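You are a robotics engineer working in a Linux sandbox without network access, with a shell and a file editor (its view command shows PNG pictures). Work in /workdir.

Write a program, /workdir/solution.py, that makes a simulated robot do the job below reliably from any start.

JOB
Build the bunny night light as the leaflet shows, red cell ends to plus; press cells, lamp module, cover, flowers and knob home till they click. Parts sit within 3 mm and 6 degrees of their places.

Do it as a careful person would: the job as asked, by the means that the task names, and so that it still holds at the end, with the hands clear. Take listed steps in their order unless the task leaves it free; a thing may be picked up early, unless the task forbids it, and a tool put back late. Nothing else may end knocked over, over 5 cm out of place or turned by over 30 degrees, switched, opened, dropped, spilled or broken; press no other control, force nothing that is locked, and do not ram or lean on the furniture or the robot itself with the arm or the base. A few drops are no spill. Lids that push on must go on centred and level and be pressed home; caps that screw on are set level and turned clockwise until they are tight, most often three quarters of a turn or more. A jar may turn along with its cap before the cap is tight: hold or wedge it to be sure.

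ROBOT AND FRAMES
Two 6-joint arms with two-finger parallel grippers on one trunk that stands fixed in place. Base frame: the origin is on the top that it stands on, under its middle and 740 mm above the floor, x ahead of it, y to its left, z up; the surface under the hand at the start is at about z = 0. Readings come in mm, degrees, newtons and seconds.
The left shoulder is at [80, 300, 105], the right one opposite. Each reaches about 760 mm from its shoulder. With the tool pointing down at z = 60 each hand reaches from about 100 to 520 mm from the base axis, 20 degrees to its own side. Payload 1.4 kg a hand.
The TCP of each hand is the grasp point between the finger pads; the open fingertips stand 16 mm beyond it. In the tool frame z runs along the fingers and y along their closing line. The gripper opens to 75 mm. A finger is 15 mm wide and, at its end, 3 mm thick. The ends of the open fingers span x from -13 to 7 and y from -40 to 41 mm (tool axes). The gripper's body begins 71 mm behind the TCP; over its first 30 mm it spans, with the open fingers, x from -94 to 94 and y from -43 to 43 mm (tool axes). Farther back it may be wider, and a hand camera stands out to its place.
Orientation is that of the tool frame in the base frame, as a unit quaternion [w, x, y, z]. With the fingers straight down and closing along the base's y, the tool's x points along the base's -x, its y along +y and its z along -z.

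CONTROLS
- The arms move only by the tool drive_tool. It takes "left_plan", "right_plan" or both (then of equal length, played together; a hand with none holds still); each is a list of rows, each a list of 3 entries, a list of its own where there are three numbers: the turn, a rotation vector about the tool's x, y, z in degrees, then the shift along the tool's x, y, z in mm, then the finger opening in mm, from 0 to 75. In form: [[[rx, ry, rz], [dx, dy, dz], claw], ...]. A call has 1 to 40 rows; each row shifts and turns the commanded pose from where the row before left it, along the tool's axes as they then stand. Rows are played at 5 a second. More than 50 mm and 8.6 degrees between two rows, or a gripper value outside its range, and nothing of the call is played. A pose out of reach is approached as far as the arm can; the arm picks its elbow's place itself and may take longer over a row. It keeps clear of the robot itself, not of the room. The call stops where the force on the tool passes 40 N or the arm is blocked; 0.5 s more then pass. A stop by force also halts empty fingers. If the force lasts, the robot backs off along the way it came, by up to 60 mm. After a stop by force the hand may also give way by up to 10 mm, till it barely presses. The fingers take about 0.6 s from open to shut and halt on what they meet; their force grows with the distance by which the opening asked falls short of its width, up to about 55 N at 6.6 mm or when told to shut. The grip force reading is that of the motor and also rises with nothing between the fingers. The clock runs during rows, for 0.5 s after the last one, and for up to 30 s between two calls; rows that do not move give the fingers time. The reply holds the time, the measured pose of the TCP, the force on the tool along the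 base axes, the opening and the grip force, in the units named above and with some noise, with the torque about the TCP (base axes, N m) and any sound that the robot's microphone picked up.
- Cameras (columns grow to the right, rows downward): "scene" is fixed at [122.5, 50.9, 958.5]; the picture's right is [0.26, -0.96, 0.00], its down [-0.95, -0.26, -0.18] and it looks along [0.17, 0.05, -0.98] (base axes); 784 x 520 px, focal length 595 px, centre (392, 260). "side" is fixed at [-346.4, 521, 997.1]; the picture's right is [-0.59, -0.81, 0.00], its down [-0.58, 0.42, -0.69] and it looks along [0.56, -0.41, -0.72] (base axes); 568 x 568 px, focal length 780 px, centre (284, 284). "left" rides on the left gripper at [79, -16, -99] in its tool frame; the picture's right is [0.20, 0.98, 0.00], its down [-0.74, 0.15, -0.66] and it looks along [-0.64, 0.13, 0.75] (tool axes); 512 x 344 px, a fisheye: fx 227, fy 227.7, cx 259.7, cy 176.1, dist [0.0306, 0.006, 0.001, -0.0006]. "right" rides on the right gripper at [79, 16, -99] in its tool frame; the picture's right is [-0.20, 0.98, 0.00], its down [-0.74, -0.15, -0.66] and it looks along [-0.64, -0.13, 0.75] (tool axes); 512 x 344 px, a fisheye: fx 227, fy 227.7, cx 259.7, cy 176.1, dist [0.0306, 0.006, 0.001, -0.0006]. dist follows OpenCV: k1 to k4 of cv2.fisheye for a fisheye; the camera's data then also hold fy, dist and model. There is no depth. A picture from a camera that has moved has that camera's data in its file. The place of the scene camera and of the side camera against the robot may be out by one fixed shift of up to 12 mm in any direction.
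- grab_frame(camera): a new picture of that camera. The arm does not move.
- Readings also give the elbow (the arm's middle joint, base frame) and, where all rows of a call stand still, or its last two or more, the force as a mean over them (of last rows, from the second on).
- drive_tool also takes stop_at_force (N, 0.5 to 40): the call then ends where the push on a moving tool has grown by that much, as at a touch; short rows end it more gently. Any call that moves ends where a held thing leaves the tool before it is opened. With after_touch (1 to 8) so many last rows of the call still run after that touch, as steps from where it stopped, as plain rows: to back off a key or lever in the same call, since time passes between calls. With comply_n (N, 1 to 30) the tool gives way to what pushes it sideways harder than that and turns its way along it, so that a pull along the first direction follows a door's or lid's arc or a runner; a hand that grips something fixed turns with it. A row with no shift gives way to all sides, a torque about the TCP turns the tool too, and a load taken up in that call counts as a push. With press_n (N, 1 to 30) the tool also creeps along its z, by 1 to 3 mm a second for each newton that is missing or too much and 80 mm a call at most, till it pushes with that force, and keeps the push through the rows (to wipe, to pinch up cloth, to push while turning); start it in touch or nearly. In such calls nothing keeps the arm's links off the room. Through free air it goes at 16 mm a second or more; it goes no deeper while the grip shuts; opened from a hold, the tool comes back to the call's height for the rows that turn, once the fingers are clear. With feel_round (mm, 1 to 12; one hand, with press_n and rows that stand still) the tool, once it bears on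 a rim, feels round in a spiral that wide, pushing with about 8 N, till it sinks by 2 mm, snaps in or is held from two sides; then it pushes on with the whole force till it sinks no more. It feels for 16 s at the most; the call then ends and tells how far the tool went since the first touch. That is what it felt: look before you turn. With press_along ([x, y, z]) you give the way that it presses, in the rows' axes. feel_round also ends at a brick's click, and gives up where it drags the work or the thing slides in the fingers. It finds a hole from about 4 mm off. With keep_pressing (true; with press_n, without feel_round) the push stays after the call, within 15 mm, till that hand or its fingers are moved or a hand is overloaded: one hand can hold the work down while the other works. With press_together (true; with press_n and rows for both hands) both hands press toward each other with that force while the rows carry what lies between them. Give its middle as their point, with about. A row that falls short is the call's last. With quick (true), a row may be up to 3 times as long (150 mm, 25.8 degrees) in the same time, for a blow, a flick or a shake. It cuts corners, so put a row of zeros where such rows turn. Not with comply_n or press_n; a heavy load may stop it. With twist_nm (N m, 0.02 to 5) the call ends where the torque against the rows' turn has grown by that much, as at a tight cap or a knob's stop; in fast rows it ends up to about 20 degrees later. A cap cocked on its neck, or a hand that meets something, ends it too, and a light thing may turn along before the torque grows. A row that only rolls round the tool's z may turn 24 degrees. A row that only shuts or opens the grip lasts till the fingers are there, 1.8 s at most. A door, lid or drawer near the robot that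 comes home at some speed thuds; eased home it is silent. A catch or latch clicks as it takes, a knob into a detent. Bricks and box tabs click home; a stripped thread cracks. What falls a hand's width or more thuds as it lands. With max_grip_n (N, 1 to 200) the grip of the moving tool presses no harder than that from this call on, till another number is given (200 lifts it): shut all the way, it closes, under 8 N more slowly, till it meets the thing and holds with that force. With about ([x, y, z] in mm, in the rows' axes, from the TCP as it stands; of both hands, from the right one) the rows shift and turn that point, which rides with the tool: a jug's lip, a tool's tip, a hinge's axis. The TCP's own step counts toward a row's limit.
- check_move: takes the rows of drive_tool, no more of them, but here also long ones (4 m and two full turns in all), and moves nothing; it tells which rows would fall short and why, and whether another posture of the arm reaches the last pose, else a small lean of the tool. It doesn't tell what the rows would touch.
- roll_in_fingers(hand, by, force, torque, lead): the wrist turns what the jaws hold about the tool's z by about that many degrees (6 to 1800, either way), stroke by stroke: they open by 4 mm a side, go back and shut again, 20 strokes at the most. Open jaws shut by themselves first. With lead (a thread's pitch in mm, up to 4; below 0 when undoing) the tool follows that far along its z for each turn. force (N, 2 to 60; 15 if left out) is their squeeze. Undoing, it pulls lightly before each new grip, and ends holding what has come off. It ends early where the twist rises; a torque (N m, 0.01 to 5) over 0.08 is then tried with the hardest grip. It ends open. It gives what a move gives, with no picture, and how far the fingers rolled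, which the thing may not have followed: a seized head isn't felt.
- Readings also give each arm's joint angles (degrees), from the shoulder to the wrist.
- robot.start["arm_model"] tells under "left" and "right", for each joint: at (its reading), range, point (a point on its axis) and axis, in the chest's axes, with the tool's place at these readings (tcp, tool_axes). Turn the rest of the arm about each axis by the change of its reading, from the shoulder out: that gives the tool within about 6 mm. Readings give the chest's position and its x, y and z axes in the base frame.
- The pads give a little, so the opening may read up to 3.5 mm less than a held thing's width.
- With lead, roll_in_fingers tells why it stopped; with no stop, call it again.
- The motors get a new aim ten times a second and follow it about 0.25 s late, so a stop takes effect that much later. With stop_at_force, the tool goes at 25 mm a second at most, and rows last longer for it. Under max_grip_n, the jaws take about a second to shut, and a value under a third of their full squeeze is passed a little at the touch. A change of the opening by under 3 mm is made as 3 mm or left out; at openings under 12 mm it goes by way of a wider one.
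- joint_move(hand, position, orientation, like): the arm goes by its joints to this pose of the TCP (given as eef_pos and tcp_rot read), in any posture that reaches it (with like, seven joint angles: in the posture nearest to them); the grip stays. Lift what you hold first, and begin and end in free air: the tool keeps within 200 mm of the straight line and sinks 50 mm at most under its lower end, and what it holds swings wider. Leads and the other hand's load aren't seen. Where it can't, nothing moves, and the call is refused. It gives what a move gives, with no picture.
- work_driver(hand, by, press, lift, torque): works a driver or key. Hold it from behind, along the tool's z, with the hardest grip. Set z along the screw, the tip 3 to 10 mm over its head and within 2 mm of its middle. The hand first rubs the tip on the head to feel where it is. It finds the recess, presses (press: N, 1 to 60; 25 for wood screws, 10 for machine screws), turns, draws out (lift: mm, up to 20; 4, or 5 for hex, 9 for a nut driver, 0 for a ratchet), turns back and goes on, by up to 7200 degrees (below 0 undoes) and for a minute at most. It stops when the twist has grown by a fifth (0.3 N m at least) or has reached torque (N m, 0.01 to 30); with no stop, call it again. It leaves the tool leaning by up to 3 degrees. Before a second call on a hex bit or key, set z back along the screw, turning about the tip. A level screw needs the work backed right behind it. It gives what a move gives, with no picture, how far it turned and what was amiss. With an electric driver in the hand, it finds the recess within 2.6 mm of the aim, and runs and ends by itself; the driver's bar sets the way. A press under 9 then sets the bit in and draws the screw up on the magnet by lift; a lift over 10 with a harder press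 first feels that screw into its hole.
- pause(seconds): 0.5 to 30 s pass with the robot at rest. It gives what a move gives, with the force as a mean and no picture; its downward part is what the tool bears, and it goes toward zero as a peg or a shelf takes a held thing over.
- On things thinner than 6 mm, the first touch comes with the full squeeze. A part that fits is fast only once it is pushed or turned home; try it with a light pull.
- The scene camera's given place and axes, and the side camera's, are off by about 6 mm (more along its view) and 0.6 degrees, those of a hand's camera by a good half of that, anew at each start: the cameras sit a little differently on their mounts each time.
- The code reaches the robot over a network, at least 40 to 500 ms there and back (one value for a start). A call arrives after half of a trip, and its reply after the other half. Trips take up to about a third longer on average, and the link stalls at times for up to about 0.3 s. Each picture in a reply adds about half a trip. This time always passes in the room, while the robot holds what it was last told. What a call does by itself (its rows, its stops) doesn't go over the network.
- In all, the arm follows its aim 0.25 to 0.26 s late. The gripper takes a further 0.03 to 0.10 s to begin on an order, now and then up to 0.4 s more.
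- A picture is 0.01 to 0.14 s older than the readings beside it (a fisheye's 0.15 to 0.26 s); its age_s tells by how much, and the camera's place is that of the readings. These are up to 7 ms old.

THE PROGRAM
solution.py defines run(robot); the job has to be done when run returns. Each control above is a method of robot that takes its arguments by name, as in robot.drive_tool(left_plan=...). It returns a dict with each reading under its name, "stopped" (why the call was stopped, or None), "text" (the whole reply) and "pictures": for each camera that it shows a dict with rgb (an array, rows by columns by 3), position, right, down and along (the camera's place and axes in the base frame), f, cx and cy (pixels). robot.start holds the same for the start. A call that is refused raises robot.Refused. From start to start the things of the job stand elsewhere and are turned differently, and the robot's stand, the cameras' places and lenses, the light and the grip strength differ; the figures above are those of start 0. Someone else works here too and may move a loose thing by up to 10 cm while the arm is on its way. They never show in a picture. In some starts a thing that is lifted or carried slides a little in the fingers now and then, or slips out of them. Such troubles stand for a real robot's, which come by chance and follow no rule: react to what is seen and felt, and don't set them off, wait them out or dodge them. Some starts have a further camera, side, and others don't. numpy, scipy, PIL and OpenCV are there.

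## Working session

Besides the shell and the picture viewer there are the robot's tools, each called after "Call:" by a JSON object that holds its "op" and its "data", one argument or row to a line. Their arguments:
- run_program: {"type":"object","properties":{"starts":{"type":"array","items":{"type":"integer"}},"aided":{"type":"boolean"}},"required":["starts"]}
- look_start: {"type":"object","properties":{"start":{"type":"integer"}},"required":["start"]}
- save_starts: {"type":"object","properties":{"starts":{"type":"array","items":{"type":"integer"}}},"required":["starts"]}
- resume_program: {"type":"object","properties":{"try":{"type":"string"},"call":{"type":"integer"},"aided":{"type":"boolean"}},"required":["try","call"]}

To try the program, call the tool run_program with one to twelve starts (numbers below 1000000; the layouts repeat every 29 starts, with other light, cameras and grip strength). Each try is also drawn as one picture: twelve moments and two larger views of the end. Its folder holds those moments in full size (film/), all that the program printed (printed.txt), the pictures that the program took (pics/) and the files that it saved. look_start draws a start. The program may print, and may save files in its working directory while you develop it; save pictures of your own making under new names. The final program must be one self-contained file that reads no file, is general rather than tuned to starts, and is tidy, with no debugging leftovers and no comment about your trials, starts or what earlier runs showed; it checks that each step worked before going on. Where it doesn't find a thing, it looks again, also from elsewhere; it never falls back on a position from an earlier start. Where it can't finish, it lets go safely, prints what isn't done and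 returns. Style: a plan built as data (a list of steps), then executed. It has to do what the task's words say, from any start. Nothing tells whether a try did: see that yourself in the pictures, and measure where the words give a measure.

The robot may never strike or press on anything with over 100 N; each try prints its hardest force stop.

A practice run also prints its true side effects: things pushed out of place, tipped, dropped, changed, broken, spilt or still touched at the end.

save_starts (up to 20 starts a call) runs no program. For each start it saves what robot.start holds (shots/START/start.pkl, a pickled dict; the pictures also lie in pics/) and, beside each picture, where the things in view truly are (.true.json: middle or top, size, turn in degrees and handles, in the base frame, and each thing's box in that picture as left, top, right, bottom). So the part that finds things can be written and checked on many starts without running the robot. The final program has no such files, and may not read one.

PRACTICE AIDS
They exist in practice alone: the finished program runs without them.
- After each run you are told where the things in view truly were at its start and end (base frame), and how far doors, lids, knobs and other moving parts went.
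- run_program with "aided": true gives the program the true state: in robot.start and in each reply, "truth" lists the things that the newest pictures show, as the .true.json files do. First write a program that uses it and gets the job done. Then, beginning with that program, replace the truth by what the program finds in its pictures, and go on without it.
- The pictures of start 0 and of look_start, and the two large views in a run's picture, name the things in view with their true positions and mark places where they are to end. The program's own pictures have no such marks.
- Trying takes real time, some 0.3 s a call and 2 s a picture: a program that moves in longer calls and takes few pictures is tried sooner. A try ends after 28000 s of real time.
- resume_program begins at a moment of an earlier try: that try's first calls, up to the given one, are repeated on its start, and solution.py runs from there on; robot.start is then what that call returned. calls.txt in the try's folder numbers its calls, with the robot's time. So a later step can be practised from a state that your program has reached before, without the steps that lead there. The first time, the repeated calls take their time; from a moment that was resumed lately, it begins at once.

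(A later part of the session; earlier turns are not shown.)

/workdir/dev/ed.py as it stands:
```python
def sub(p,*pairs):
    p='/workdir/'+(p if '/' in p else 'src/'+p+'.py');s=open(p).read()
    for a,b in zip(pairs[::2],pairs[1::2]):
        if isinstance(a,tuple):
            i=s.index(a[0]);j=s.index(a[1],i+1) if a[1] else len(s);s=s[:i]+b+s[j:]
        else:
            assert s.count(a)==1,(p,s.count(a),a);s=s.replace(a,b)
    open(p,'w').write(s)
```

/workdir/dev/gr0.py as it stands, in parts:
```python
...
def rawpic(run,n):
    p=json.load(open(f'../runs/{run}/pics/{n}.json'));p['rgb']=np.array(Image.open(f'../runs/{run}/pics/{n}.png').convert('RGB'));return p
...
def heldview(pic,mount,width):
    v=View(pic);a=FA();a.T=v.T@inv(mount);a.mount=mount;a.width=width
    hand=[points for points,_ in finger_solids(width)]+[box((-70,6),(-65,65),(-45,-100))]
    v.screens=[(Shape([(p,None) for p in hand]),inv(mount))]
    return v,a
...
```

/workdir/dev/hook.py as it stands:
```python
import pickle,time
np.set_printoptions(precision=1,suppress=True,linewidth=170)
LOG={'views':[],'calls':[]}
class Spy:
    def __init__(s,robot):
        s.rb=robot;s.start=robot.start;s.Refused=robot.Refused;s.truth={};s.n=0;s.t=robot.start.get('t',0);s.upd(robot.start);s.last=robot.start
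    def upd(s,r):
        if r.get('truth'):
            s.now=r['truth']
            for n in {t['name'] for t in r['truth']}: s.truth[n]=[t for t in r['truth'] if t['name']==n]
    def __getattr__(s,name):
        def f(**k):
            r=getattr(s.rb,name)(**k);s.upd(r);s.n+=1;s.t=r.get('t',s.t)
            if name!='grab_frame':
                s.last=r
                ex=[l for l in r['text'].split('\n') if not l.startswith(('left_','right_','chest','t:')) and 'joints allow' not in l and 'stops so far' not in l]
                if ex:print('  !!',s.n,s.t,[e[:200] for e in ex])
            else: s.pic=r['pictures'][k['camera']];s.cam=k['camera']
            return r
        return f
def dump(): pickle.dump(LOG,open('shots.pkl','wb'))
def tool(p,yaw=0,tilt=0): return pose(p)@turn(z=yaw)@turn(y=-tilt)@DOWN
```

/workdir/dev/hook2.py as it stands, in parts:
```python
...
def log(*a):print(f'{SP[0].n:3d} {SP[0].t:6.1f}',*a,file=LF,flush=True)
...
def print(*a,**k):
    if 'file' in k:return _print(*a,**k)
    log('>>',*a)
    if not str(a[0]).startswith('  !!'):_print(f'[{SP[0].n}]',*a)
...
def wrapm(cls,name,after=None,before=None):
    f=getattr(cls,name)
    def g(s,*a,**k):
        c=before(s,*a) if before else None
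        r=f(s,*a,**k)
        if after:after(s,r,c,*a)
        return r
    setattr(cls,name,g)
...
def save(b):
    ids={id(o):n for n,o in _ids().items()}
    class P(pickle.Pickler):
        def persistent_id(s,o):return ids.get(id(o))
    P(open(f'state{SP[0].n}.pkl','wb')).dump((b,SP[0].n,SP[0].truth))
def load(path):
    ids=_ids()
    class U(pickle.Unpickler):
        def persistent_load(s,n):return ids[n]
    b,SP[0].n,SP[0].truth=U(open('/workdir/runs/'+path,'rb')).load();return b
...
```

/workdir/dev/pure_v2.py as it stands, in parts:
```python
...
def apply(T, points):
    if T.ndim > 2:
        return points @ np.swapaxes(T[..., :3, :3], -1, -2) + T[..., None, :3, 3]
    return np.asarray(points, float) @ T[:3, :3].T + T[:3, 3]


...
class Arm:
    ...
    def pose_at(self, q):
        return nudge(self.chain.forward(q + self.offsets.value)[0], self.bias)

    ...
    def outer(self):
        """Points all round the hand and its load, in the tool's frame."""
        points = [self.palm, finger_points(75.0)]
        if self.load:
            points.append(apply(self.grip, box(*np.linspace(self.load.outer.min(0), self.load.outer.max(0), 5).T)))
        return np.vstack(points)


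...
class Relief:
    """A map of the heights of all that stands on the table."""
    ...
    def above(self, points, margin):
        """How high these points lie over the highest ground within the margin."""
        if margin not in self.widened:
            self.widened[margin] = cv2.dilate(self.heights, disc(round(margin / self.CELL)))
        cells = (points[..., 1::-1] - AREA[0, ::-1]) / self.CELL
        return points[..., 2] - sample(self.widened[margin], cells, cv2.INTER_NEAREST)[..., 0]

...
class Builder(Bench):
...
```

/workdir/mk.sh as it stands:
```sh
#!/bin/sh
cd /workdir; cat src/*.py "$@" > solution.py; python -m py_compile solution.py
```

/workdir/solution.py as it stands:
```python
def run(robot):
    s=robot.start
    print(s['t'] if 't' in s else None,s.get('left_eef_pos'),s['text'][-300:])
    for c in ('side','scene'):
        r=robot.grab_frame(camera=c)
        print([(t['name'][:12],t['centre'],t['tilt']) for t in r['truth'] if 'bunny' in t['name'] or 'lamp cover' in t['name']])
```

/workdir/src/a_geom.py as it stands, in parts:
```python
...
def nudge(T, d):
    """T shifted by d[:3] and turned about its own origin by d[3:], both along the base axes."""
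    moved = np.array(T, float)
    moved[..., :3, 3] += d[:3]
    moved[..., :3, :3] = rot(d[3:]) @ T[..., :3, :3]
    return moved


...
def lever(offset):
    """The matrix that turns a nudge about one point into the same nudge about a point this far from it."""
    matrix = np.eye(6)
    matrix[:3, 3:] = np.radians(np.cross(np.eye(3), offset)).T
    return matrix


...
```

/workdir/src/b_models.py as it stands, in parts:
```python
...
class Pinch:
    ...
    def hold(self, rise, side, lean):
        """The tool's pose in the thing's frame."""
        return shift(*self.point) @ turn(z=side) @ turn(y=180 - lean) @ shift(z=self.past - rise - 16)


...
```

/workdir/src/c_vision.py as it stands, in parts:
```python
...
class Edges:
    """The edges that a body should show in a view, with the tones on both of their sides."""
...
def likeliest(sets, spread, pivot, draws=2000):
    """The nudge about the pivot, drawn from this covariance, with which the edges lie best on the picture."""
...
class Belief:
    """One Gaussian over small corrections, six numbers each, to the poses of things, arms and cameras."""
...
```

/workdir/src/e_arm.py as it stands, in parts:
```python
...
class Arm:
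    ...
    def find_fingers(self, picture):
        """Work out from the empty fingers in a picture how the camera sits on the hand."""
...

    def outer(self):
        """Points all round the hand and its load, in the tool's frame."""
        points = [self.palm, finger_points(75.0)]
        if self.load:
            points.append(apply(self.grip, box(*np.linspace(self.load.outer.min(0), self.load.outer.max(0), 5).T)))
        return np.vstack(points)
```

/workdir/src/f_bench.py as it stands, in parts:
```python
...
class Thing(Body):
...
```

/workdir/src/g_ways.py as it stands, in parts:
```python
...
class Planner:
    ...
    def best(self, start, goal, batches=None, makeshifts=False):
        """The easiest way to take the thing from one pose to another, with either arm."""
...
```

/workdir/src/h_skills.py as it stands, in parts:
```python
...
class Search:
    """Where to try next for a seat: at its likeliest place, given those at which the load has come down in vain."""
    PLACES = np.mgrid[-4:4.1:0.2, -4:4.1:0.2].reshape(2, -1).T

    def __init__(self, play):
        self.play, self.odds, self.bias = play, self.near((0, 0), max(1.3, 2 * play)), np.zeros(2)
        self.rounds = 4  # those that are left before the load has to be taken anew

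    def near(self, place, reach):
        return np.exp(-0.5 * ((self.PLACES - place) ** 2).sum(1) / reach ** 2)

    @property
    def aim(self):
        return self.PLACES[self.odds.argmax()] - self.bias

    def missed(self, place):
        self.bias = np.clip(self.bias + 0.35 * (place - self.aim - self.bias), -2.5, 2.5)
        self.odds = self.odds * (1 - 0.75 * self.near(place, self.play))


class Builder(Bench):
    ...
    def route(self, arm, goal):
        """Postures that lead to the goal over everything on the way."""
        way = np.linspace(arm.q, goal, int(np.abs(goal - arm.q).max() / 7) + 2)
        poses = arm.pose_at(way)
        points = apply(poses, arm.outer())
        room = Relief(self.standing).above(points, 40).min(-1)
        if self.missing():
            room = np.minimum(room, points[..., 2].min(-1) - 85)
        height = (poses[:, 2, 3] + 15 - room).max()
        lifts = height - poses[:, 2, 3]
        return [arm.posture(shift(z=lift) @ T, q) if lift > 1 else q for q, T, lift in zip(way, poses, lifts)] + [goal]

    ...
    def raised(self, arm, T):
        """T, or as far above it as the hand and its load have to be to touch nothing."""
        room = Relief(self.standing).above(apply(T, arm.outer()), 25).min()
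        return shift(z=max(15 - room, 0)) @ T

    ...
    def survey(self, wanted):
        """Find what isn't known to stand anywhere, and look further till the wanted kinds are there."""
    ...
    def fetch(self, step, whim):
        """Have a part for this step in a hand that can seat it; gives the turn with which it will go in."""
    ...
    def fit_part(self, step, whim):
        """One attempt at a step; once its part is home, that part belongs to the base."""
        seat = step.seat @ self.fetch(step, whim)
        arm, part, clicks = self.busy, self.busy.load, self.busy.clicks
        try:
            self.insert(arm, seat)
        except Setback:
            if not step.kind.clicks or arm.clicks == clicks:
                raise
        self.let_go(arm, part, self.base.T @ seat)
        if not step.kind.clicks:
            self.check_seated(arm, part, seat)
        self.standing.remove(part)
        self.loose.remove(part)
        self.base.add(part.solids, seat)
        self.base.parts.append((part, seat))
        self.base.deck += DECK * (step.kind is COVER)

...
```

```bash
cd /workdir && cp dev/pure_v2.py solution.py; cat src/d_chain.py | sed -n 1,82p; ls shots | head -3; cat > dev/e15.py <<'E'
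PLAN=PLAN[3:4]
def a_route(b,r,c,arm,goal):
    qs=np.vstack([np.linspace(a,z,4)[:-1] for a,z in zip([arm.q]+r,r)]+[r[-1]]);P=arm.pose_at(qs);pts=apply(P,arm.outer());R=Relief(b.standing)
    log('  ROUTE',arm.side,'z',P[::3,2,3].round(),'tilt',np.degrees(np.arccos(-P[::3,2,2])).round(),'room',R.above(pts,20).min(-1)[::3].round(),'low',pts[::3,:,2].min(-1).round())
wrapm(Builder,'route',a_route)
_ap=Builder.approach
def _approach(b,arm,thing,T):
    _ap(b,arm,thing,T)
    if arm.load:raise SystemError
Builder.approach=_approach
E
./mk.sh dev/hook.py dev/hook2.py dev/e15.py
```

```text
# ----------------------------------------------------------------------------
# Kinematics, from the robot's own model of its arms.
# ----------------------------------------------------------------------------

JOINTS = [0, 1, 3, 4, 5, 6]  # the readings of the six joints that move
DOWN = turn(y=180)  # the tool with its fingers straight down


class Chain:
    """Forward and inverse kinematics of one arm; both take whole arrays of postures or poses."""

    def __init__(self, start, side):
        model, chest = start["arm_model"][side], np.array(start["chest position"])
        self.home, self.range = np.array(model["at"])[JOINTS], np.array(model["range"])[JOINTS]
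        self.points, self.axes = np.array(model["point"])[JOINTS] + chest, unit(model["axis"])[JOINTS]
        self.skews = np.cross(np.eye(3), self.axes[:, None])
        u, _, vt = np.linalg.svd(np.array(model["tool_axes"]).T)
        self.tool = pose(np.array(model["tcp"]) + chest, u @ vt)

    def frames(self, q):
        """The tool's pose, a point on each joint's axis, and these axes."""
        angles = np.radians(np.asarray(q, float) - self.home)[..., None, None]
        T, points, axes = np.eye(4), [], []
        for k, (point, axis, skew) in enumerate(zip(self.points, self.axes, self.skews)):
            R = np.eye(3) + np.sin(angles[..., k, :, :]) * skew + (1 - np.cos(angles[..., k, :, :])) * skew @ skew
            step = np.zeros(R.shape[:-2] + (4, 4))
            step[..., :3, :3], step[..., :3, 3], step[..., 3, 3] = R, point - R @ point, 1
            T = T @ step
            points.append(T[..., :3, :3] @ point + T[..., :3, 3])
            axes.append(T[..., :3, :3] @ axis)
        return T @ self.tool, np.stack(points, -2), np.stack(axes, -2)

    def forward(self, q):
        """The tool's pose, and its Jacobian (mm and degrees for each degree)."""
        T, points, axes = self.frames(q)
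        J = np.concatenate([np.radians(np.cross(axes, T[..., None, :3, 3] - points)), axes], -1)
        return T, np.swapaxes(J, -1, -2)

    def roughly(self, T):
        """A first guess at the posture for a tool pose."""
        q = np.zeros(T.shape[:-2] + (6,)) + self.home
        wrist = T[..., :2, 3] - 100 * T[..., :2, 2] - self.points[0, :2]
        bearing = np.degrees(np.arctan2(wrist[..., 1], wrist[..., 0]))
        heading = np.degrees(np.arctan2(-T[..., 0, 1] - T[..., 1, 0], T[..., 1, 1] - T[..., 0, 0]))
        q[..., 0], q[..., 5] = np.sign(self.axes[0, 2]) * bearing, np.sign(self.axes[5, 2]) * wrap(heading - bearing)
        return q

    def inverse(self, T, q):
        """The posture near q for a tool pose; NaN where there is none."""
        weight = np.array([1, 1, 1, 3.5, 3.5, 3.5])
        for _ in range(24):
            now, J = self.forward(q)
            twist = np.cross(now[..., :3, :3], T[..., :3, :3], axis=-2).sum(-1) / 2
            error = np.concatenate([T[..., :3, 3] - now[..., :3, 3], np.degrees(twist)], -1) * weight
            if np.abs(error).max() < 0.003:
                break
            Jt = np.swapaxes(J, -1, -2) * weight
            step = np.linalg.solve(Jt @ np.swapaxes(Jt, -1, -2) + 0.01 * np.eye(6), Jt @ error[..., None])[..., 0]
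            q = q + step / np.maximum(np.abs(step).max(-1, keepdims=True) / 20, 1)
        return np.where(np.abs(T - now).max((-2, -1))[..., None] < 0.1, wrap(q), np.nan)

    def nearest(self, T, q, margin=3.0):
        """The posture near q, within the joints' ranges, that has the tool at T's place and leans least from T."""
        weight = np.array([1, 1, 1, 0.3, 0.3, 0.3])
        low, high = (self.range + (margin, -margin)).T
        q = np.clip(q, low, high)
        for _ in range(25):
            now, J = self.forward(q)
            J, error = J * weight[:, None], gap(now, T) * weight
            for _ in range(3):
                step = np.linalg.solve(J.T @ J + 0.002 * np.eye(6), J.T @ error)
                J = J * ~(((q <= low) & (step < 0)) | ((q >= high) & (step > 0)))
            q = np.clip(q + step / max(np.abs(step).max() / 10, 1), low, high)
            if np.abs(step).max() < 0.002:
                break
        return q

    def margin(self, q):
        """How far the posture is from the nearest end of a joint."""
        return np.nan_to_num(np.minimum(q - self.range[:, 0], self.range[:, 1] - q).min(-1), nan=-180.0)
0
1
10
```

Call:
{"op": "run_program", "data": {
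  "starts": [259],
  "aided": true
}}

```text
start 259: the program ran to its end; ended at 46 s after 13 calls; force stops 0; side effects: nl cover is still touched; picture: runs/050_start259/film.png
truly, at the start (base frame, mm): night light base middle [324.0, -67.0, 29.0], turned -95.0 degrees; yellow diffuser middle [346.0, -335.0, 27.0], turned -93.0 degrees; hollow bunny shade middle [307.0, 65.0, 47.0], turned 142.0 degrees; battery cell middle [275.0, -228.0, 16.0], turned -95.0 degrees; battery cell middle [320.0, -232.0, 16.0], turned -95.0 degrees; lamp module middle [282.0, -324.0, 25.0], turned -95.0 degrees; green lamp cover middle [454.0, 128.0, 32.0], turned -94.0 degrees; wooden dimmer knob middle [368.0, -271.0, 18.0], turned -95.0 degrees; pink flower peg middle [428.0, -236.0, 16.0], turned -95.0 degrees; pink flower peg middle [423.0, -291.0, 16.0], turned -95.0 degrees; pink flower peg middle [418.0, -346.0, 16.0], turned -95.0 degrees; night light fittings board middle [345.0, -289.0, 6.0], turned -95.0 degrees; night light cover board middle [404.0, 131.0, 5.0], turned -94.0 degrees; night light leaflet middle [652.0, -156.0, 133.0], turned -93.0 degrees
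truly, at the end (base frame, mm): night light base middle [324.0, -67.0, 29.0], turned -95.0 degrees; yellow diffuser middle [346.0, -335.0, 27.0], turned -93.0 degrees; hollow bunny shade middle [307.0, 65.0, 47.0], turned 142.0 degrees; battery cell middle [275.0, -228.0, 16.0], turned -95.0 degrees; battery cell middle [320.0, -232.0, 16.0], turned -95.0 degrees; lamp module middle [282.0, -324.0, 25.0], turned -95.0 degrees; green lamp cover middle [242.0, -11.0, 119.0], turned -95.0 degrees; wooden dimmer knob middle [368.0, -271.0, 18.0], turned -95.0 degrees; pink flower peg middle [428.0, -236.0, 16.0], turned -95.0 degrees; pink flower peg middle [423.0, -291.0, 16.0], turned -95.0 degrees; pink flower peg middle [418.0, -346.0, 16.0], turned -95.0 degrees; night light cover board middle [404.0, 131.0, 5.0], turned -94.0 degrees; night light fittings board middle [345.0, -289.0, 6.0], turned -95.0 degrees; night light leaflet middle [652.0, -156.0, 133.0], turned -93.0 degrees
CRASH   File "solution.py", line 2046, in g
    r=f(s,*a,**k)
  File "solution.py", line 1841, in insert
    self.approach(arm, self.base, self.beside(arm, at(kind.clear + 8), 100))
  File "solution.py", line 2100, in _approach
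    if arm.load:raise SystemError
SystemError
```

```bash
cd /workdir && cp dev/pure_v2.py solution.py; grep -E "ROUTE|bunny|PICK|look" runs/050_start259/log.txt | cut -c1-330
```

```text
  0    0.0   ROUTE left z [113. 117. 126. 139. 150. 160. 168. 175. 182. 186. 190. 190.] tilt [ 1.  1.  2.  4.  7.  9. 11. 13. 16. 18. 20. 20.] room [ 97. 101. 110. 122. 133. 143. 151. 158. 164. 169. 173. 173.] low [ 97. 101. 110. 122. 133. 143. 151. 158. 164. 169. 173. 173.]
  1    4.2   ROUTE right z [119. 119. 132. 143. 154. 163. 171. 178. 183. 187. 190. 190.] tilt [ 1.  1.  1.  4.  6.  8. 11. 13. 15. 18. 20. 20.] room [102. 102. 115. 127. 137. 146. 154. 161. 166. 170. 173. 173.] low [102. 102. 115. 127. 137. 146. 154. 161. 166. 170. 173. 173.]
  3    7.8   find bunny [307.4  64.5  47.5] y143 t0 TRUE [307  65  47] y142 t0 seen 0.91
  3    7.8 PICK left effort 19 tool [ 0. -0. -1.] cover [454.  128.5  32. ] y-93 t0 TRUE [454 128  32] y-94 t0
  3    7.8   ROUTE left z [191. 191. 190. 187. 182. 176. 167. 157. 146. 132. 117.  99.  86.  81.] tilt [20. 20. 18. 16. 15. 13. 11.  9.  7.  6.  4.  2.  0.  0.] room [174. 174. 171. 167. 162. 155. 146. 137. 125. 113.  62.  41.  15.  10.] low [174. 174. 171. 167. 162. 155. 146. 137. 125. 113.  98.  82.  70.  65.]
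  5   29.4   look#1 l j [2.8 4.2 1.3] mat100 cove89 bunn64 
  7   32.7   look#2 l j [-0.4  0.3  0.1] mat100 cove86 bunn59 
  9   36.0   look#3 l j [0.2 0.3 0.3] mat100 cove82 bunn53 
 11   39.0   ROUTE left z [ 72. 152. 152. 152. 152. 152. 152. 152. 152.] tilt [0. 5. 4. 2. 1. 0. 0. 0. 0.] room [12. 85. 86. 19. 14. 15. 15. 15. 15.] low [ 21.  94.  96.  98. 100. 101. 101. 101. 101.]
 13   46.1   look#4 l j [-1.2 -4.   1.1] mat100 base90 | held 0.84/401 ERR [-1.6  0.4  0.6] y-1 t1/1
```

```bash
cd /workdir/dev && ./q <<'E'
import glob,json,numpy as np,cv2
from PIL import Image
fs=sorted(glob.glob('../runs/048_start250/pics/*.png'))[-24:]
b=[]
for f in fs:
    im=np.array(Image.open(f).convert('RGB').rotate(180).crop((126,40,386,300)));cv2.putText(im,f.split('/')[-1][:-4],(4,16),0,.55,(255,255,0),2);b.append(im)
Image.fromarray(np.vstack([np.hstack(b[k:k+6]) for k in range(0,24,6)])).save('v.png')
E
```

```text
(no output)
```

View /workdir/dev/v.png

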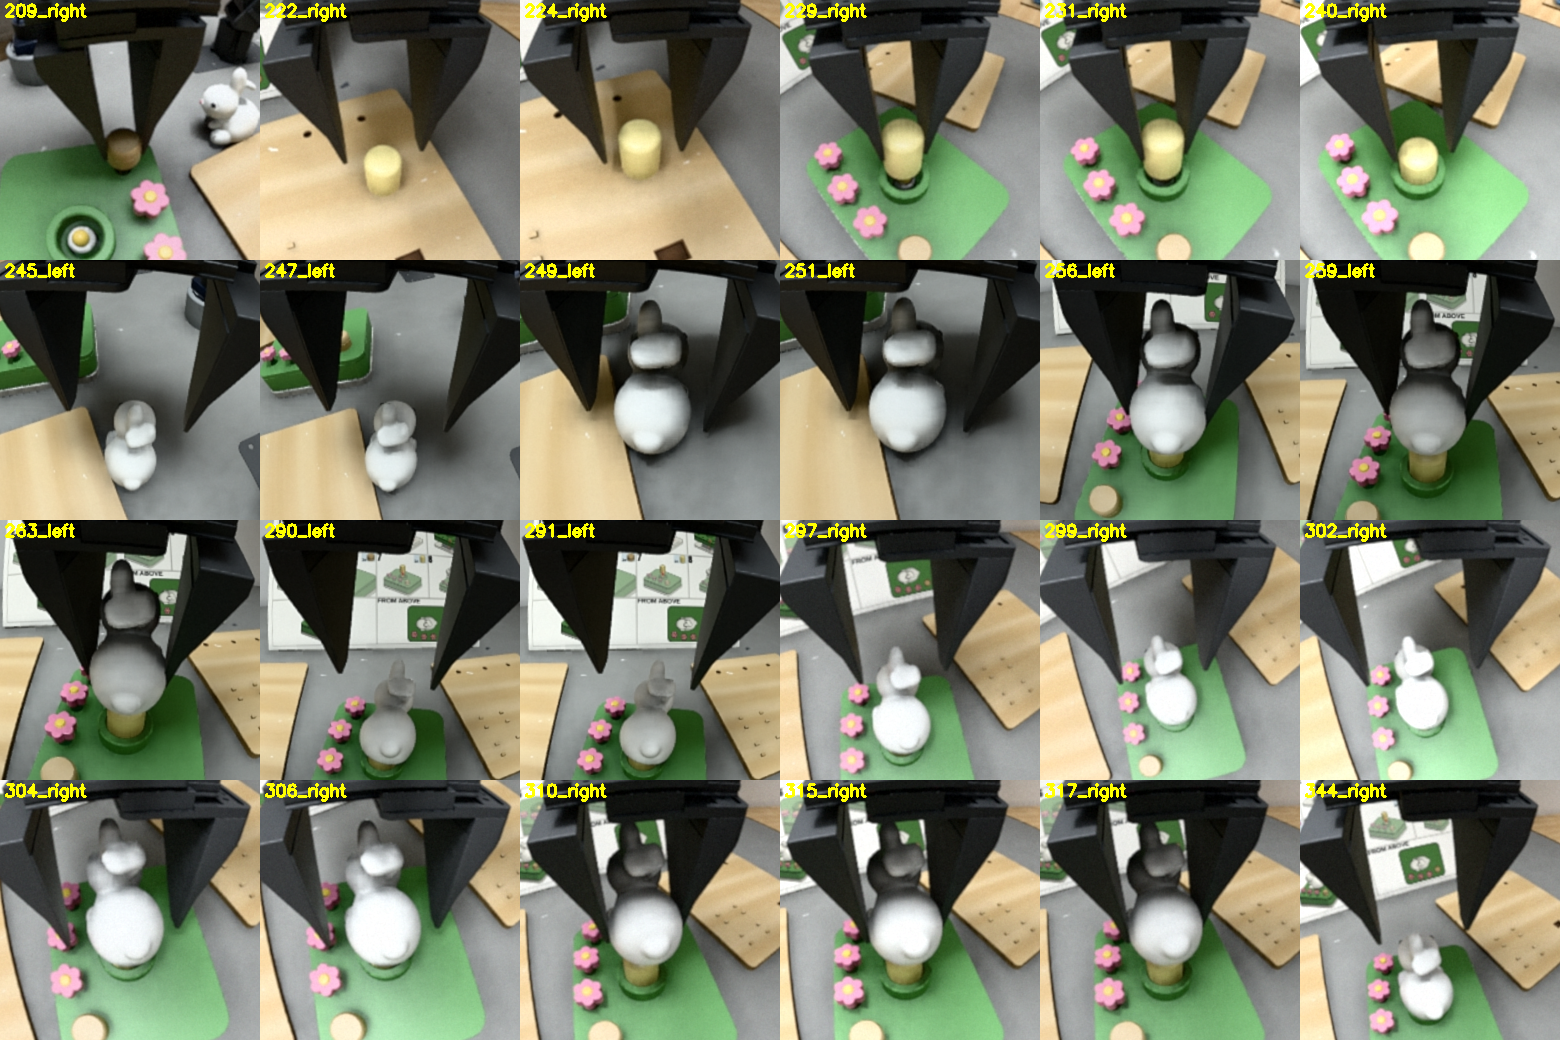

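```bash
cd /workdir/dev && ./q <<'E'
from gr0 import *
np.set_printoptions(precision=1,suppress=True,linewidth=220)
run='048_start250'
st=pickle.load(open('../shots/0/start.pkl','rb'))
class R:start=st
arm=Arm(R,'left',Belief());arm.find_fingers(rawpic(run,'000_left'));print(arm.calibrated)
v,a=heldview(rawpic(run,'251_left'),arm.mount,68.8)
part=Thing(BUNNY);best=[]
for side in (0,180):
  for lean in (-20,-10,0,10,20):
    g=inv(BUNNY.pinches[0].hold(0,side,lean));part.T=part.prior=a.T@g;sp=np.diag([3,3,3,4,4,4.])**2
    e=Edges(v,part,[part],v.spacing);part.T=nudge(part.T,likeliest([e],sp,part.T[:3,3],2000));fit(v,[part],[part],[part],sp,(3,2,1.5,1.5));best.append((part.merit,part.seen,side,lean,inv(a.T)@part.T,g))
m,s,side,lean,grip,g=max(best,key=lambda b:b[0]);print(s,side,lean,gap(g,grip))
grip[1,3]-=apply(grip@inv(g),PADS)[1]
for G in (grip,g):
 for n in ('256_left','259_left','263_left'):
    v,a=heldview(rawpic(run,n),arm.mount,43.5)
    axes=np.kron(np.eye(2),a.T[:3,:3]);part.prior=a.T@G;fp=lever(part.prior[:3,3]-apply(a.T,PADS))@axes;o=[]
    for spread,fav in SLIDES:
        spread,part.T=fp@np.diag(spread)**2@fp.T,part.prior
        e=Edges(v,part,[part],v.spacing);part.T=nudge(part.T,likeliest([e],spread,part.T[:3,3],1000));fit(v,[part],[part],[part],spread,(2,1.5,1.5))
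        o.append(f'{part.seen:.2f}/{part.edges} m{part.merit*fav:.2f} {np.round(gap(G,inv(a.T)@part.T))}')
    print(n,' | '.join(o))
E
```

```text
True
0.8602150537634409 180 20 [-0.6 -0.1  0.1  0.1 -0.4 -4.6]
256_left 0.54/79 m1.44 [ 1.  0.  0. -0.  0.  0.] | 0.57/81 m1.22 [ 1.  0. -0. -0.  2. -0.] | 0.62/77 m1.15 [ 2. -1. -0. -0.  0. -0.] | 0.71/78 m1.10 [ 1. -0.  0. -2. -1. -1.]
259_left 0.44/80 m1.11 [ 1.  0.  0. -0.  0.  0.] | 0.72/75 m1.60 [ 1. -0.  1. -0. -0. -0.] | 0.70/79 m1.32 [ 2. -1. -1. -0. -0.  1.] | 0.73/79 m1.16 [ 2. -0. -1. -2. -0.  0.]
263_left 0.44/80 m1.11 [ 1.  0.  0. -0.  0.  0.] | 0.65/77 m1.42 [ 1. -0.  1. -0.  0. -1.] | 0.68/77 m1.27 [ 1.  0.  2. -1. -2. -0.] | 0.53/79 m0.79 [-0.  0.  2. -1. -3.  0.]
256_left 0.48/75 m1.23 [ 0.  0.  0.  0. -0. -0.] | 0.51/75 m1.05 [ 0. -0. -0.  0. -1. -1.] | 0.53/77 m0.95 [ 0. -0. -0.  0.  0. -2.] | 0.64/78 m0.98 [ 3. -1. -2. -0.  3. -5.]
259_left 0.38/76 m0.94 [ 0. -0.  0.  0. -0. -0.] | 0.46/80 m0.95 [-0. -0.  1. -0. -3. -1.] | 0.66/73 m1.21 [ 1. -1. -1. -1. -6. -2.] | 0.68/82 m1.07 [ 1. -1. -0. -0. -3. -3.]
263_left 0.51/76 m1.33 [ 0.  0.  0.  0. -0. -0.] | 0.55/76 m1.17 [-0. -0.  0.  0. -2. -1.] | 0.59/81 m1.09 [ -2.   0.   3.   1. -10.   1.] | 0.67/83 m1.06 [ 3. -2. -0. -0.  8. -8.]
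```

```bash
cd /workdir/dev && ./q <<'E'
from ed import *
sub('e_arm','''    def outer(self):''','''    @property
    def berth(self):
        """The room to keep under the hand and its load: the arm sags, and a wide load dips where the wrist leans."""
        return 20 + (0.15 * self.load.radius if self.load else 0)

    def outer(self):''')
sub('h_skills','(poses[:, 2, 3] + 15 - room).max()','(poses[:, 2, 3] + arm.berth - room).max()','max(15 - room, 0)','max(arm.berth - room, 0)',
'''        seat = step.seat @ self.fetch(step, whim)
''','''        if step.kind is COVER and not self.busy.load:  # it sweeps a wide path, into which something may have been moved
            self.survey([BASE, COVER])
        seat = step.seat @ self.fetch(step, whim)
''')
E
cd /workdir; ./mk.sh dev/hook.py dev/hook2.py
```

```text
(no output)
```

Call:
{"op": "run_program", "data": {
  "starts": [250,259,248],
  "aided": true
}}

```text
start 250: the program ran to its end; ended at 580 s after 230 calls; force stops 0; side effects: none; picture: runs/051_start250/film.png
truly, at the start (base frame, mm): night light base middle [271.0, 1.0, 29.0], turned 171.0 degrees; yellow diffuser middle [397.0, -247.0, 27.0], turned -79.0 degrees; hollow bunny shade middle [197.0, 175.0, 43.0], turned 68.0 degrees; battery cell middle [302.0, -161.0, 16.0], turned -80.0 degrees; battery cell middle [346.0, -154.0, 16.0], turned -80.0 degrees; lamp module middle [333.0, -252.0, 25.0], turned -80.0 degrees; green lamp cover middle [373.0, 208.0, 32.0], turned -30.0 degrees; wooden dimmer knob middle [403.0, -180.0, 18.0], turned -80.0 degrees; pink flower peg middle [452.0, -131.0, 16.0], turned -80.0 degrees; pink flower peg middle [461.0, -185.0, 16.0], turned -80.0 degrees; pink flower peg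 middle [470.0, -239.0, 16.0], turned -80.0 degrees; night light fittings board middle [385.0, -203.0, 6.0], turned -80.0 degrees; night light cover board middle [344.0, 208.0, 5.0], turned -86.0 degrees; night light leaflet middle [619.0, 10.0, 133.0], turned -87.0 degrees
truly, at the end (base frame, mm): night light base middle [272.0, 1.0, 29.0], turned 171.0 degrees; yellow diffuser middle [272.0, 1.0, 64.0], turned -101.0 degrees; hollow bunny shade middle [283.0, 0.0, 98.0], turned 169.0 degrees; battery cell middle [276.0, 31.0, 25.0], turned 171.0 degrees; battery cell middle [267.0, -30.0, 26.0], turned 172.0 degrees; lamp module middle [272.0, 1.0, 39.0], turned 172.0 degrees; green lamp cover middle [272.0, 1.0, 37.0], turned 171.0 degrees; wooden dimmer knob middle [229.0, 42.0, 56.0], turned 94.0 degrees; pink flower peg middle [328.0, 29.0, 53.0], turned -73.0 degrees; pink flower peg middle [297.0, 40.0, 53.0], turned 171.0 degrees; pink flower peg middle [264.0, 45.0, 53.0], turned 174.0 degrees; night light cover board middle [344.0, 208.0, 5.0], turned -86.0 degrees; night light fittings board middle [385.0, -203.0, 6.0], turned -80.0 degrees
[26] second cell: the cell is not where it was
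[230] The night light is built.

start 259: the program ran to its end; ended at 573 s after 233 calls; force stops 0; side effects: none; picture: runs/051_start259/film.png
truly, at the start (base frame, mm): night light base middle [324.0, -67.0, 29.0], turned -95.0 degrees; yellow diffuser middle [346.0, -335.0, 27.0], turned -93.0 degrees; hollow bunny shade middle [307.0, 65.0, 47.0], turned 142.0 degrees; battery cell middle [275.0, -228.0, 16.0], turned -95.0 degrees; battery cell middle [320.0, -232.0, 16.0], turned -95.0 degrees; lamp module middle [282.0, -324.0, 25.0], turned -95.0 degrees; green lamp cover middle [454.0, 128.0, 32.0], turned -94.0 degrees; wooden dimmer knob middle [368.0, -271.0, 18.0], turned -95.0 degrees; pink flower peg middle [428.0, -236.0, 16.0], turned -95.0 degrees; pink flower peg middle [423.0, -291.0, 16.0], turned -95.0 degrees; pink flower peg middle [418.0, -346.0, 16.0], turned -95.0 degrees; night light fittings board middle [345.0, -289.0, 6.0], turned -95.0 degrees; night light cover board middle [404.0, 131.0, 5.0], turned -94.0 degrees; night light leaflet middle [652.0, -156.0, 133.0], turned -93.0 degrees
truly, at the end (base frame, mm): night light base middle [324.0, -66.0, 29.0], turned -95.0 degrees; yellow diffuser middle [324.0, -67.0, 64.0], turned -160.0 degrees; hollow bunny shade middle [325.0, -56.0, 98.0], turned -96.0 degrees; battery cell middle [293.0, -64.0, 25.0], turned -95.0 degrees; battery cell middle [355.0, -69.0, 25.0], turned -95.0 degrees; lamp module middle [324.0, -66.0, 39.0], turned -95.0 degrees; green lamp cover middle [324.0, -66.0, 37.0], turned -95.0 degrees; wooden dimmer knob middle [286.0, -111.0, 56.0], turned -171.0 degrees; pink flower peg middle [293.0, -11.0, 53.0], turned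 -155.0 degrees; pink flower peg middle [280.0, -76.0, 53.0], turned -35.0 degrees; pink flower peg middle [283.0, -44.0, 53.0], turned -35.0 degrees; night light fittings board middle [345.0, -290.0, 6.0], turned -95.0 degrees
[233] The night light is built.

start 248: the program ran to its end; ended at 661 s after 263 calls; force stops 0; side effects: none; picture: runs/051_start248/film.png
truly, at the start (base frame, mm): night light base middle [291.0, 87.0, 29.0], turned -92.0 degrees; yellow diffuser middle [340.0, -168.0, 27.0], turned -89.0 degrees; hollow bunny shade middle [210.0, 252.0, 43.0], turned 122.0 degrees; battery cell middle [262.0, -67.0, 16.0], turned -91.0 degrees; battery cell middle [307.0, -67.0, 16.0], turned -91.0 degrees; lamp module middle [275.0, -162.0, 25.0], turned -91.0 degrees; green lamp cover middle [303.0, 418.0, 31.0], turned -83.0 degrees; wooden dimmer knob middle [358.0, -104.0, 18.0], turned -91.0 degrees; pink flower peg middle [415.0, -65.0, 16.0], turned -91.0 degrees; pink flower peg middle [414.0, -120.0, 16.0], turned -91.0 degrees; pink flower peg middle [413.0, -175.0, 16.0], turned -91.0 degrees; night light cover board middle [355.0, 312.0, 5.0], turned -91.0 degrees; night light fittings board middle [336.0, -123.0, 6.0], turned -91.0 degrees; night light leaflet middle [614.0, 79.0, 133.0], turned -85.0 degrees
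truly, at the end (base frame, mm): night light base middle [291.0, 87.0, 29.0], turned -92.0 degrees; yellow diffuser middle [292.0, 86.0, 64.0], turned 176.0 degrees; hollow bunny shade middle [292.0, 97.0, 98.0], turned -95.0 degrees; battery cell middle [322.0, 86.0, 25.0], turned -92.0 degrees; battery cell middle [260.0, 88.0, 25.0], turned -92.0 degrees; lamp module middle [292.0, 87.0, 39.0], turned -92.0 degrees; green lamp cover middle [291.0, 87.0, 37.0], turned -92.0 degrees; wooden dimmer knob middle [256.0, 40.0, 56.0], turned -121.0 degrees; pink flower peg middle [257.0, 140.0, 53.0], turned -91.0 degrees; pink flower peg middle [249.0, 107.0, 53.0], turned -92.0 degrees; pink flower peg middle [248.0, 74.0, 53.0], turned -90.0 degrees; night light cover board middle [355.0, 312.0, 5.0], turned -91.0 degrees; night light fittings board middle [336.0, -123.0, 6.0], turned -91.0 degrees
[263] The night light is built.
```

```bash
cd /workdir && cp dev/pure_v2.py solution.py; for s in 250 248; do sed -n '/DONE diffuser/,$p' runs/051_start$s/log.txt | cut -c1-210; echo; done; for s in 250 259 248; do sed -n '/DONE lamp/,/PICK/p' runs/051_start$s/log.txt | cut -c1-170; done
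```

```text
204  507.8 DONE diffuser [271.4   0.4  63.5] y-39 t0 TRUE [271   1  64] y-114 t0 | base [271.4   0.4  29. ] y171 t0 TRUE [272   1  29] y171 t0
204  507.8 PICK left effort 12 tool [ 0.2  0.  -1. ] bunny [196.5 174.7  43.6] y68 t11 TRUE [197 175  43] y68 t11
208  525.5   look#50 l j [-0.5  0.2 -1. ] fitt98 mat95 base84 bunn93 
210  529.6   look#51 l j [ 0.7 -0.  -0.3] fitt100 mat90 base84 bunn75 
212  533.6   picked w 42.8 grip err [-0.2 -0.1  0.1  0.3  0.   0.1]
212  533.6 INSERT base [271.5   0.2  29.1] y171 t0 TRUE [272   1  29] y171 t0
214  540.2   look#52 l j [-0.2 -0.5 -1. ] fitt99 mat100 base85 | held 0.73/81 ERR [-1.1  0.1  1.5] y-2 t1/1
217  546.0   look#53 l j [ 0.3 -0.   0. ] fitt99 mat100 base86 | held 0.71/78 ERR [-1.1 -0.3  0.9] y-2 t0/1
219  552.3   rest -2.5 off [ 0.6  1.4 18.5] ang [0.4 0.1 0.2] F [-2.7, 2.8, -1.9] w 42.8
220  554.7   rest -5.1 off [ 1.2 -0.3 11.4] ang [0.5 0.1 0.1] F [-0.3, -0.7, -0.5] w 42.8
221  557.3   rest -5.5 off [1.2 0.8 3.9] ang [0.5 0.1 0.2] F [-0.6, -0.1, -0.6] w 42.8
222  559.9   rest -0.5 off [0.9 0.3 1.4] ang [0.2 0.1 0.1] F [-0.7, -0.3, 1.4] w 42.8
223  562.3   rest 1.3 off [0.6 0.  1.3] ang [ 0.  -0.1  0. ] F [-0.9, 0.8, 2.1] w 42.8
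226  569.9   let go off [0.6 0.4 1.7] ang [-0.2 -0.1  0.2] F [0.7, -0.3, 0.2] w 42.8
229  573.8   look#54 l j [-0.3  0.3 -2.2] fitt89 mat100 base88 bunn82 
229  573.8 DONE bunny [281.2  -0.8  98.1] y171 t0 TRUE [283   0  98] y169 t0 | base [271.3   0.4  29.1] y171 t0 TRUE [272   1  29] y171 t0
230  580.4 >> The night light is built.
230  580.4 cpu 56.920070654

232  574.2 DONE diffuser [292.   87.9  63.7] y-92 t0 TRUE [292  86  64] y179 t0 | base [291.9  88.   29.2] y-92 t0 TRUE [291  87  29] y-92 t0
232  574.2 PICK left effort 27 tool [ 0.2  0.2 -1. ] bunny [210.7 254.2  44.1] y123 t12 TRUE [210 252  43] y122 t13
236  593.3   look#52 l j [-0.4 -0.4 -0.6] mat100 base87 bunn96 
238  597.5   look#53 l j [ 0.7 -0.2  0.1] mat96 bunn85 
240  601.8   picked w 44.0 grip err [ 0.6  0.1  1.3 -0.3 -0.  -0.1]
240  601.8 INSERT base [292.   88.   29.2] y-92 t0 TRUE [291  87  29] y-92 t0
242  609.8   look#54 l j [-0.3  0.1  0.1] fitt100 mat88 base92 | held 0.80/59 ERR [0.2 0.5 1.3] y-3 t1/2
246  619.5   look#55 l j [-0.1 -0.3  0.1] fitt100 mat75 base89 | held 0.73/62 ERR [ 0.1 -0.5  0.1] y-3 t0/2
249  625.3   look#56 l j [0.  0.2 0. ] fitt99 mat100 base91 | held 0.67/64 ERR [0.4 0.3 1. ] y-2 t0/2
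251  631.8   rest -4.8 off [-0.8  2.5 16.2] ang [1.2 0.4 0.1] F [1.3, -0.1, -0.4] w 44.0
252  634.2   rest -4.6 off [-0.9  1.8  9.5] ang [1.2 0.4 0.1] F [1.0, 0.3, -0.1] w 44.0
253  636.9   rest -4.6 off [-1.1  1.4  3. ] ang [ 0.9  0.5 -0. ] F [-0.6, 0.1, -0.8] w 43.7
254  639.4   rest 0.4 off [-0.6  0.6  1.4] ang [ 0.5  0.2 -0. ] F [-0.2, -0.8, 1.6] w 43.7
255  641.9   rest 1.2 off [-1.3  0.1  1.1] ang [ 0.4 -0.  -0.2] F [-1.0, 0.5, 0.8] w 43.7
259  652.6   let go off [-0.7 -1.2  1.4] ang [-0.4 -0.3 -0.2] F [-0.4, 1.3, 1.6] w 43.7
262  656.5   look#57 l j [-0.3 -0.1  0.3] fitt99 mat100 base92 bunn87 
262  656.5 DONE bunny [292.2  97.6  98.2] y-92 t0 TRUE [292  97  98] y-95 t0 | base [292.1  87.9  29.2] y-92 t0 TRUE [291  87  29] y-92 t0
263  661.3 >> The night light is built.
263  661.3 cpu 50.708730537

 69  181.1 DONE lamp module [273.8   2.3  39.5] y-9 t0 TRUE [272   1  39] y172 t0 | base [273.8   2.3  29. ] y171 t0 TRUE [272   1  29] y171 t0
 71  187.3   scene#17 fitt93 mat99 base90 cove99 flow89 flow91 flow88 diff95 knob91 bunn91
 71  187.3 PICK left effort 6 tool [ 0.  0. -1.] cover [375.2 209.8  32. ] y-30 t0 TRUE [373 208  32] y-30 t0
 71  176.9 DONE lamp module [324.4 -66.2  39.4] y85 t0 TRUE [324 -66  39] y-95 t1 | base [324.4 -66.1  28.9] y-95 t0 TRUE [324 -66  29] y-95 t0
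 73  184.9   scene#17 fitt100 mat99 base90 cove98 flow92 flow86 flow86 diff98 knob95 bunn91
 73  184.9 PICK left effort 18 tool [ 0. -0. -1.] cover [454.2 128.5  32. ] y-94 t0 TRUE [454 128  32] y-94 t0
 74  187.1 DONE lamp module [292.9  89.   39.5] y88 t0 TRUE [292  87  39] y-92 t0 | base [292.9  89.1  29. ] y-92 t0 TRUE [292  87  29] y-92 t0
 76  194.0   scene#18 fitt90 mat100 base92 cove99 flow94 flow88 flow81 diff95 knob91 bunn78
 76  194.0 PICK left effort 9 tool [-0.  -0.1 -1. ] cover [305.6 420.7  30.9] y-83 t6 TRUE [303 418  31] y-83 t6
```

```bash
cd /workdir && ./mk.sh && cp solution.py dev/pure_v3.py && awk 'length>120' solution.py; wc -l solution.py; diff dev/pure_v2.py dev/pure_v3.py; python -m pyflakes solution.py 2>&1 | head
```

```text
2005 solution.py
961a962,966
>     @property
>     def berth(self):
>         """The room to keep under the hand and its load: the arm sags, and a wide load dips where the wrist leans."""
>         return 20 + (0.15 * self.load.radius if self.load else 0)
> 
1584c1589
<         height = (poses[:, 2, 3] + 15 - room).max()
---
>         height = (poses[:, 2, 3] + arm.berth - room).max()
1594c1599
<         return shift(z=max(15 - room, 0)) @ T
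---
>         return shift(z=max(arm.berth - room, 0)) @ T
1912a1918,1919
>         if step.kind is COVER and not self.busy.load:  # it sweeps a wide path, into which something may have been moved
>             self.survey([BASE, COVER])
python3.13: No module named pyflakes
```

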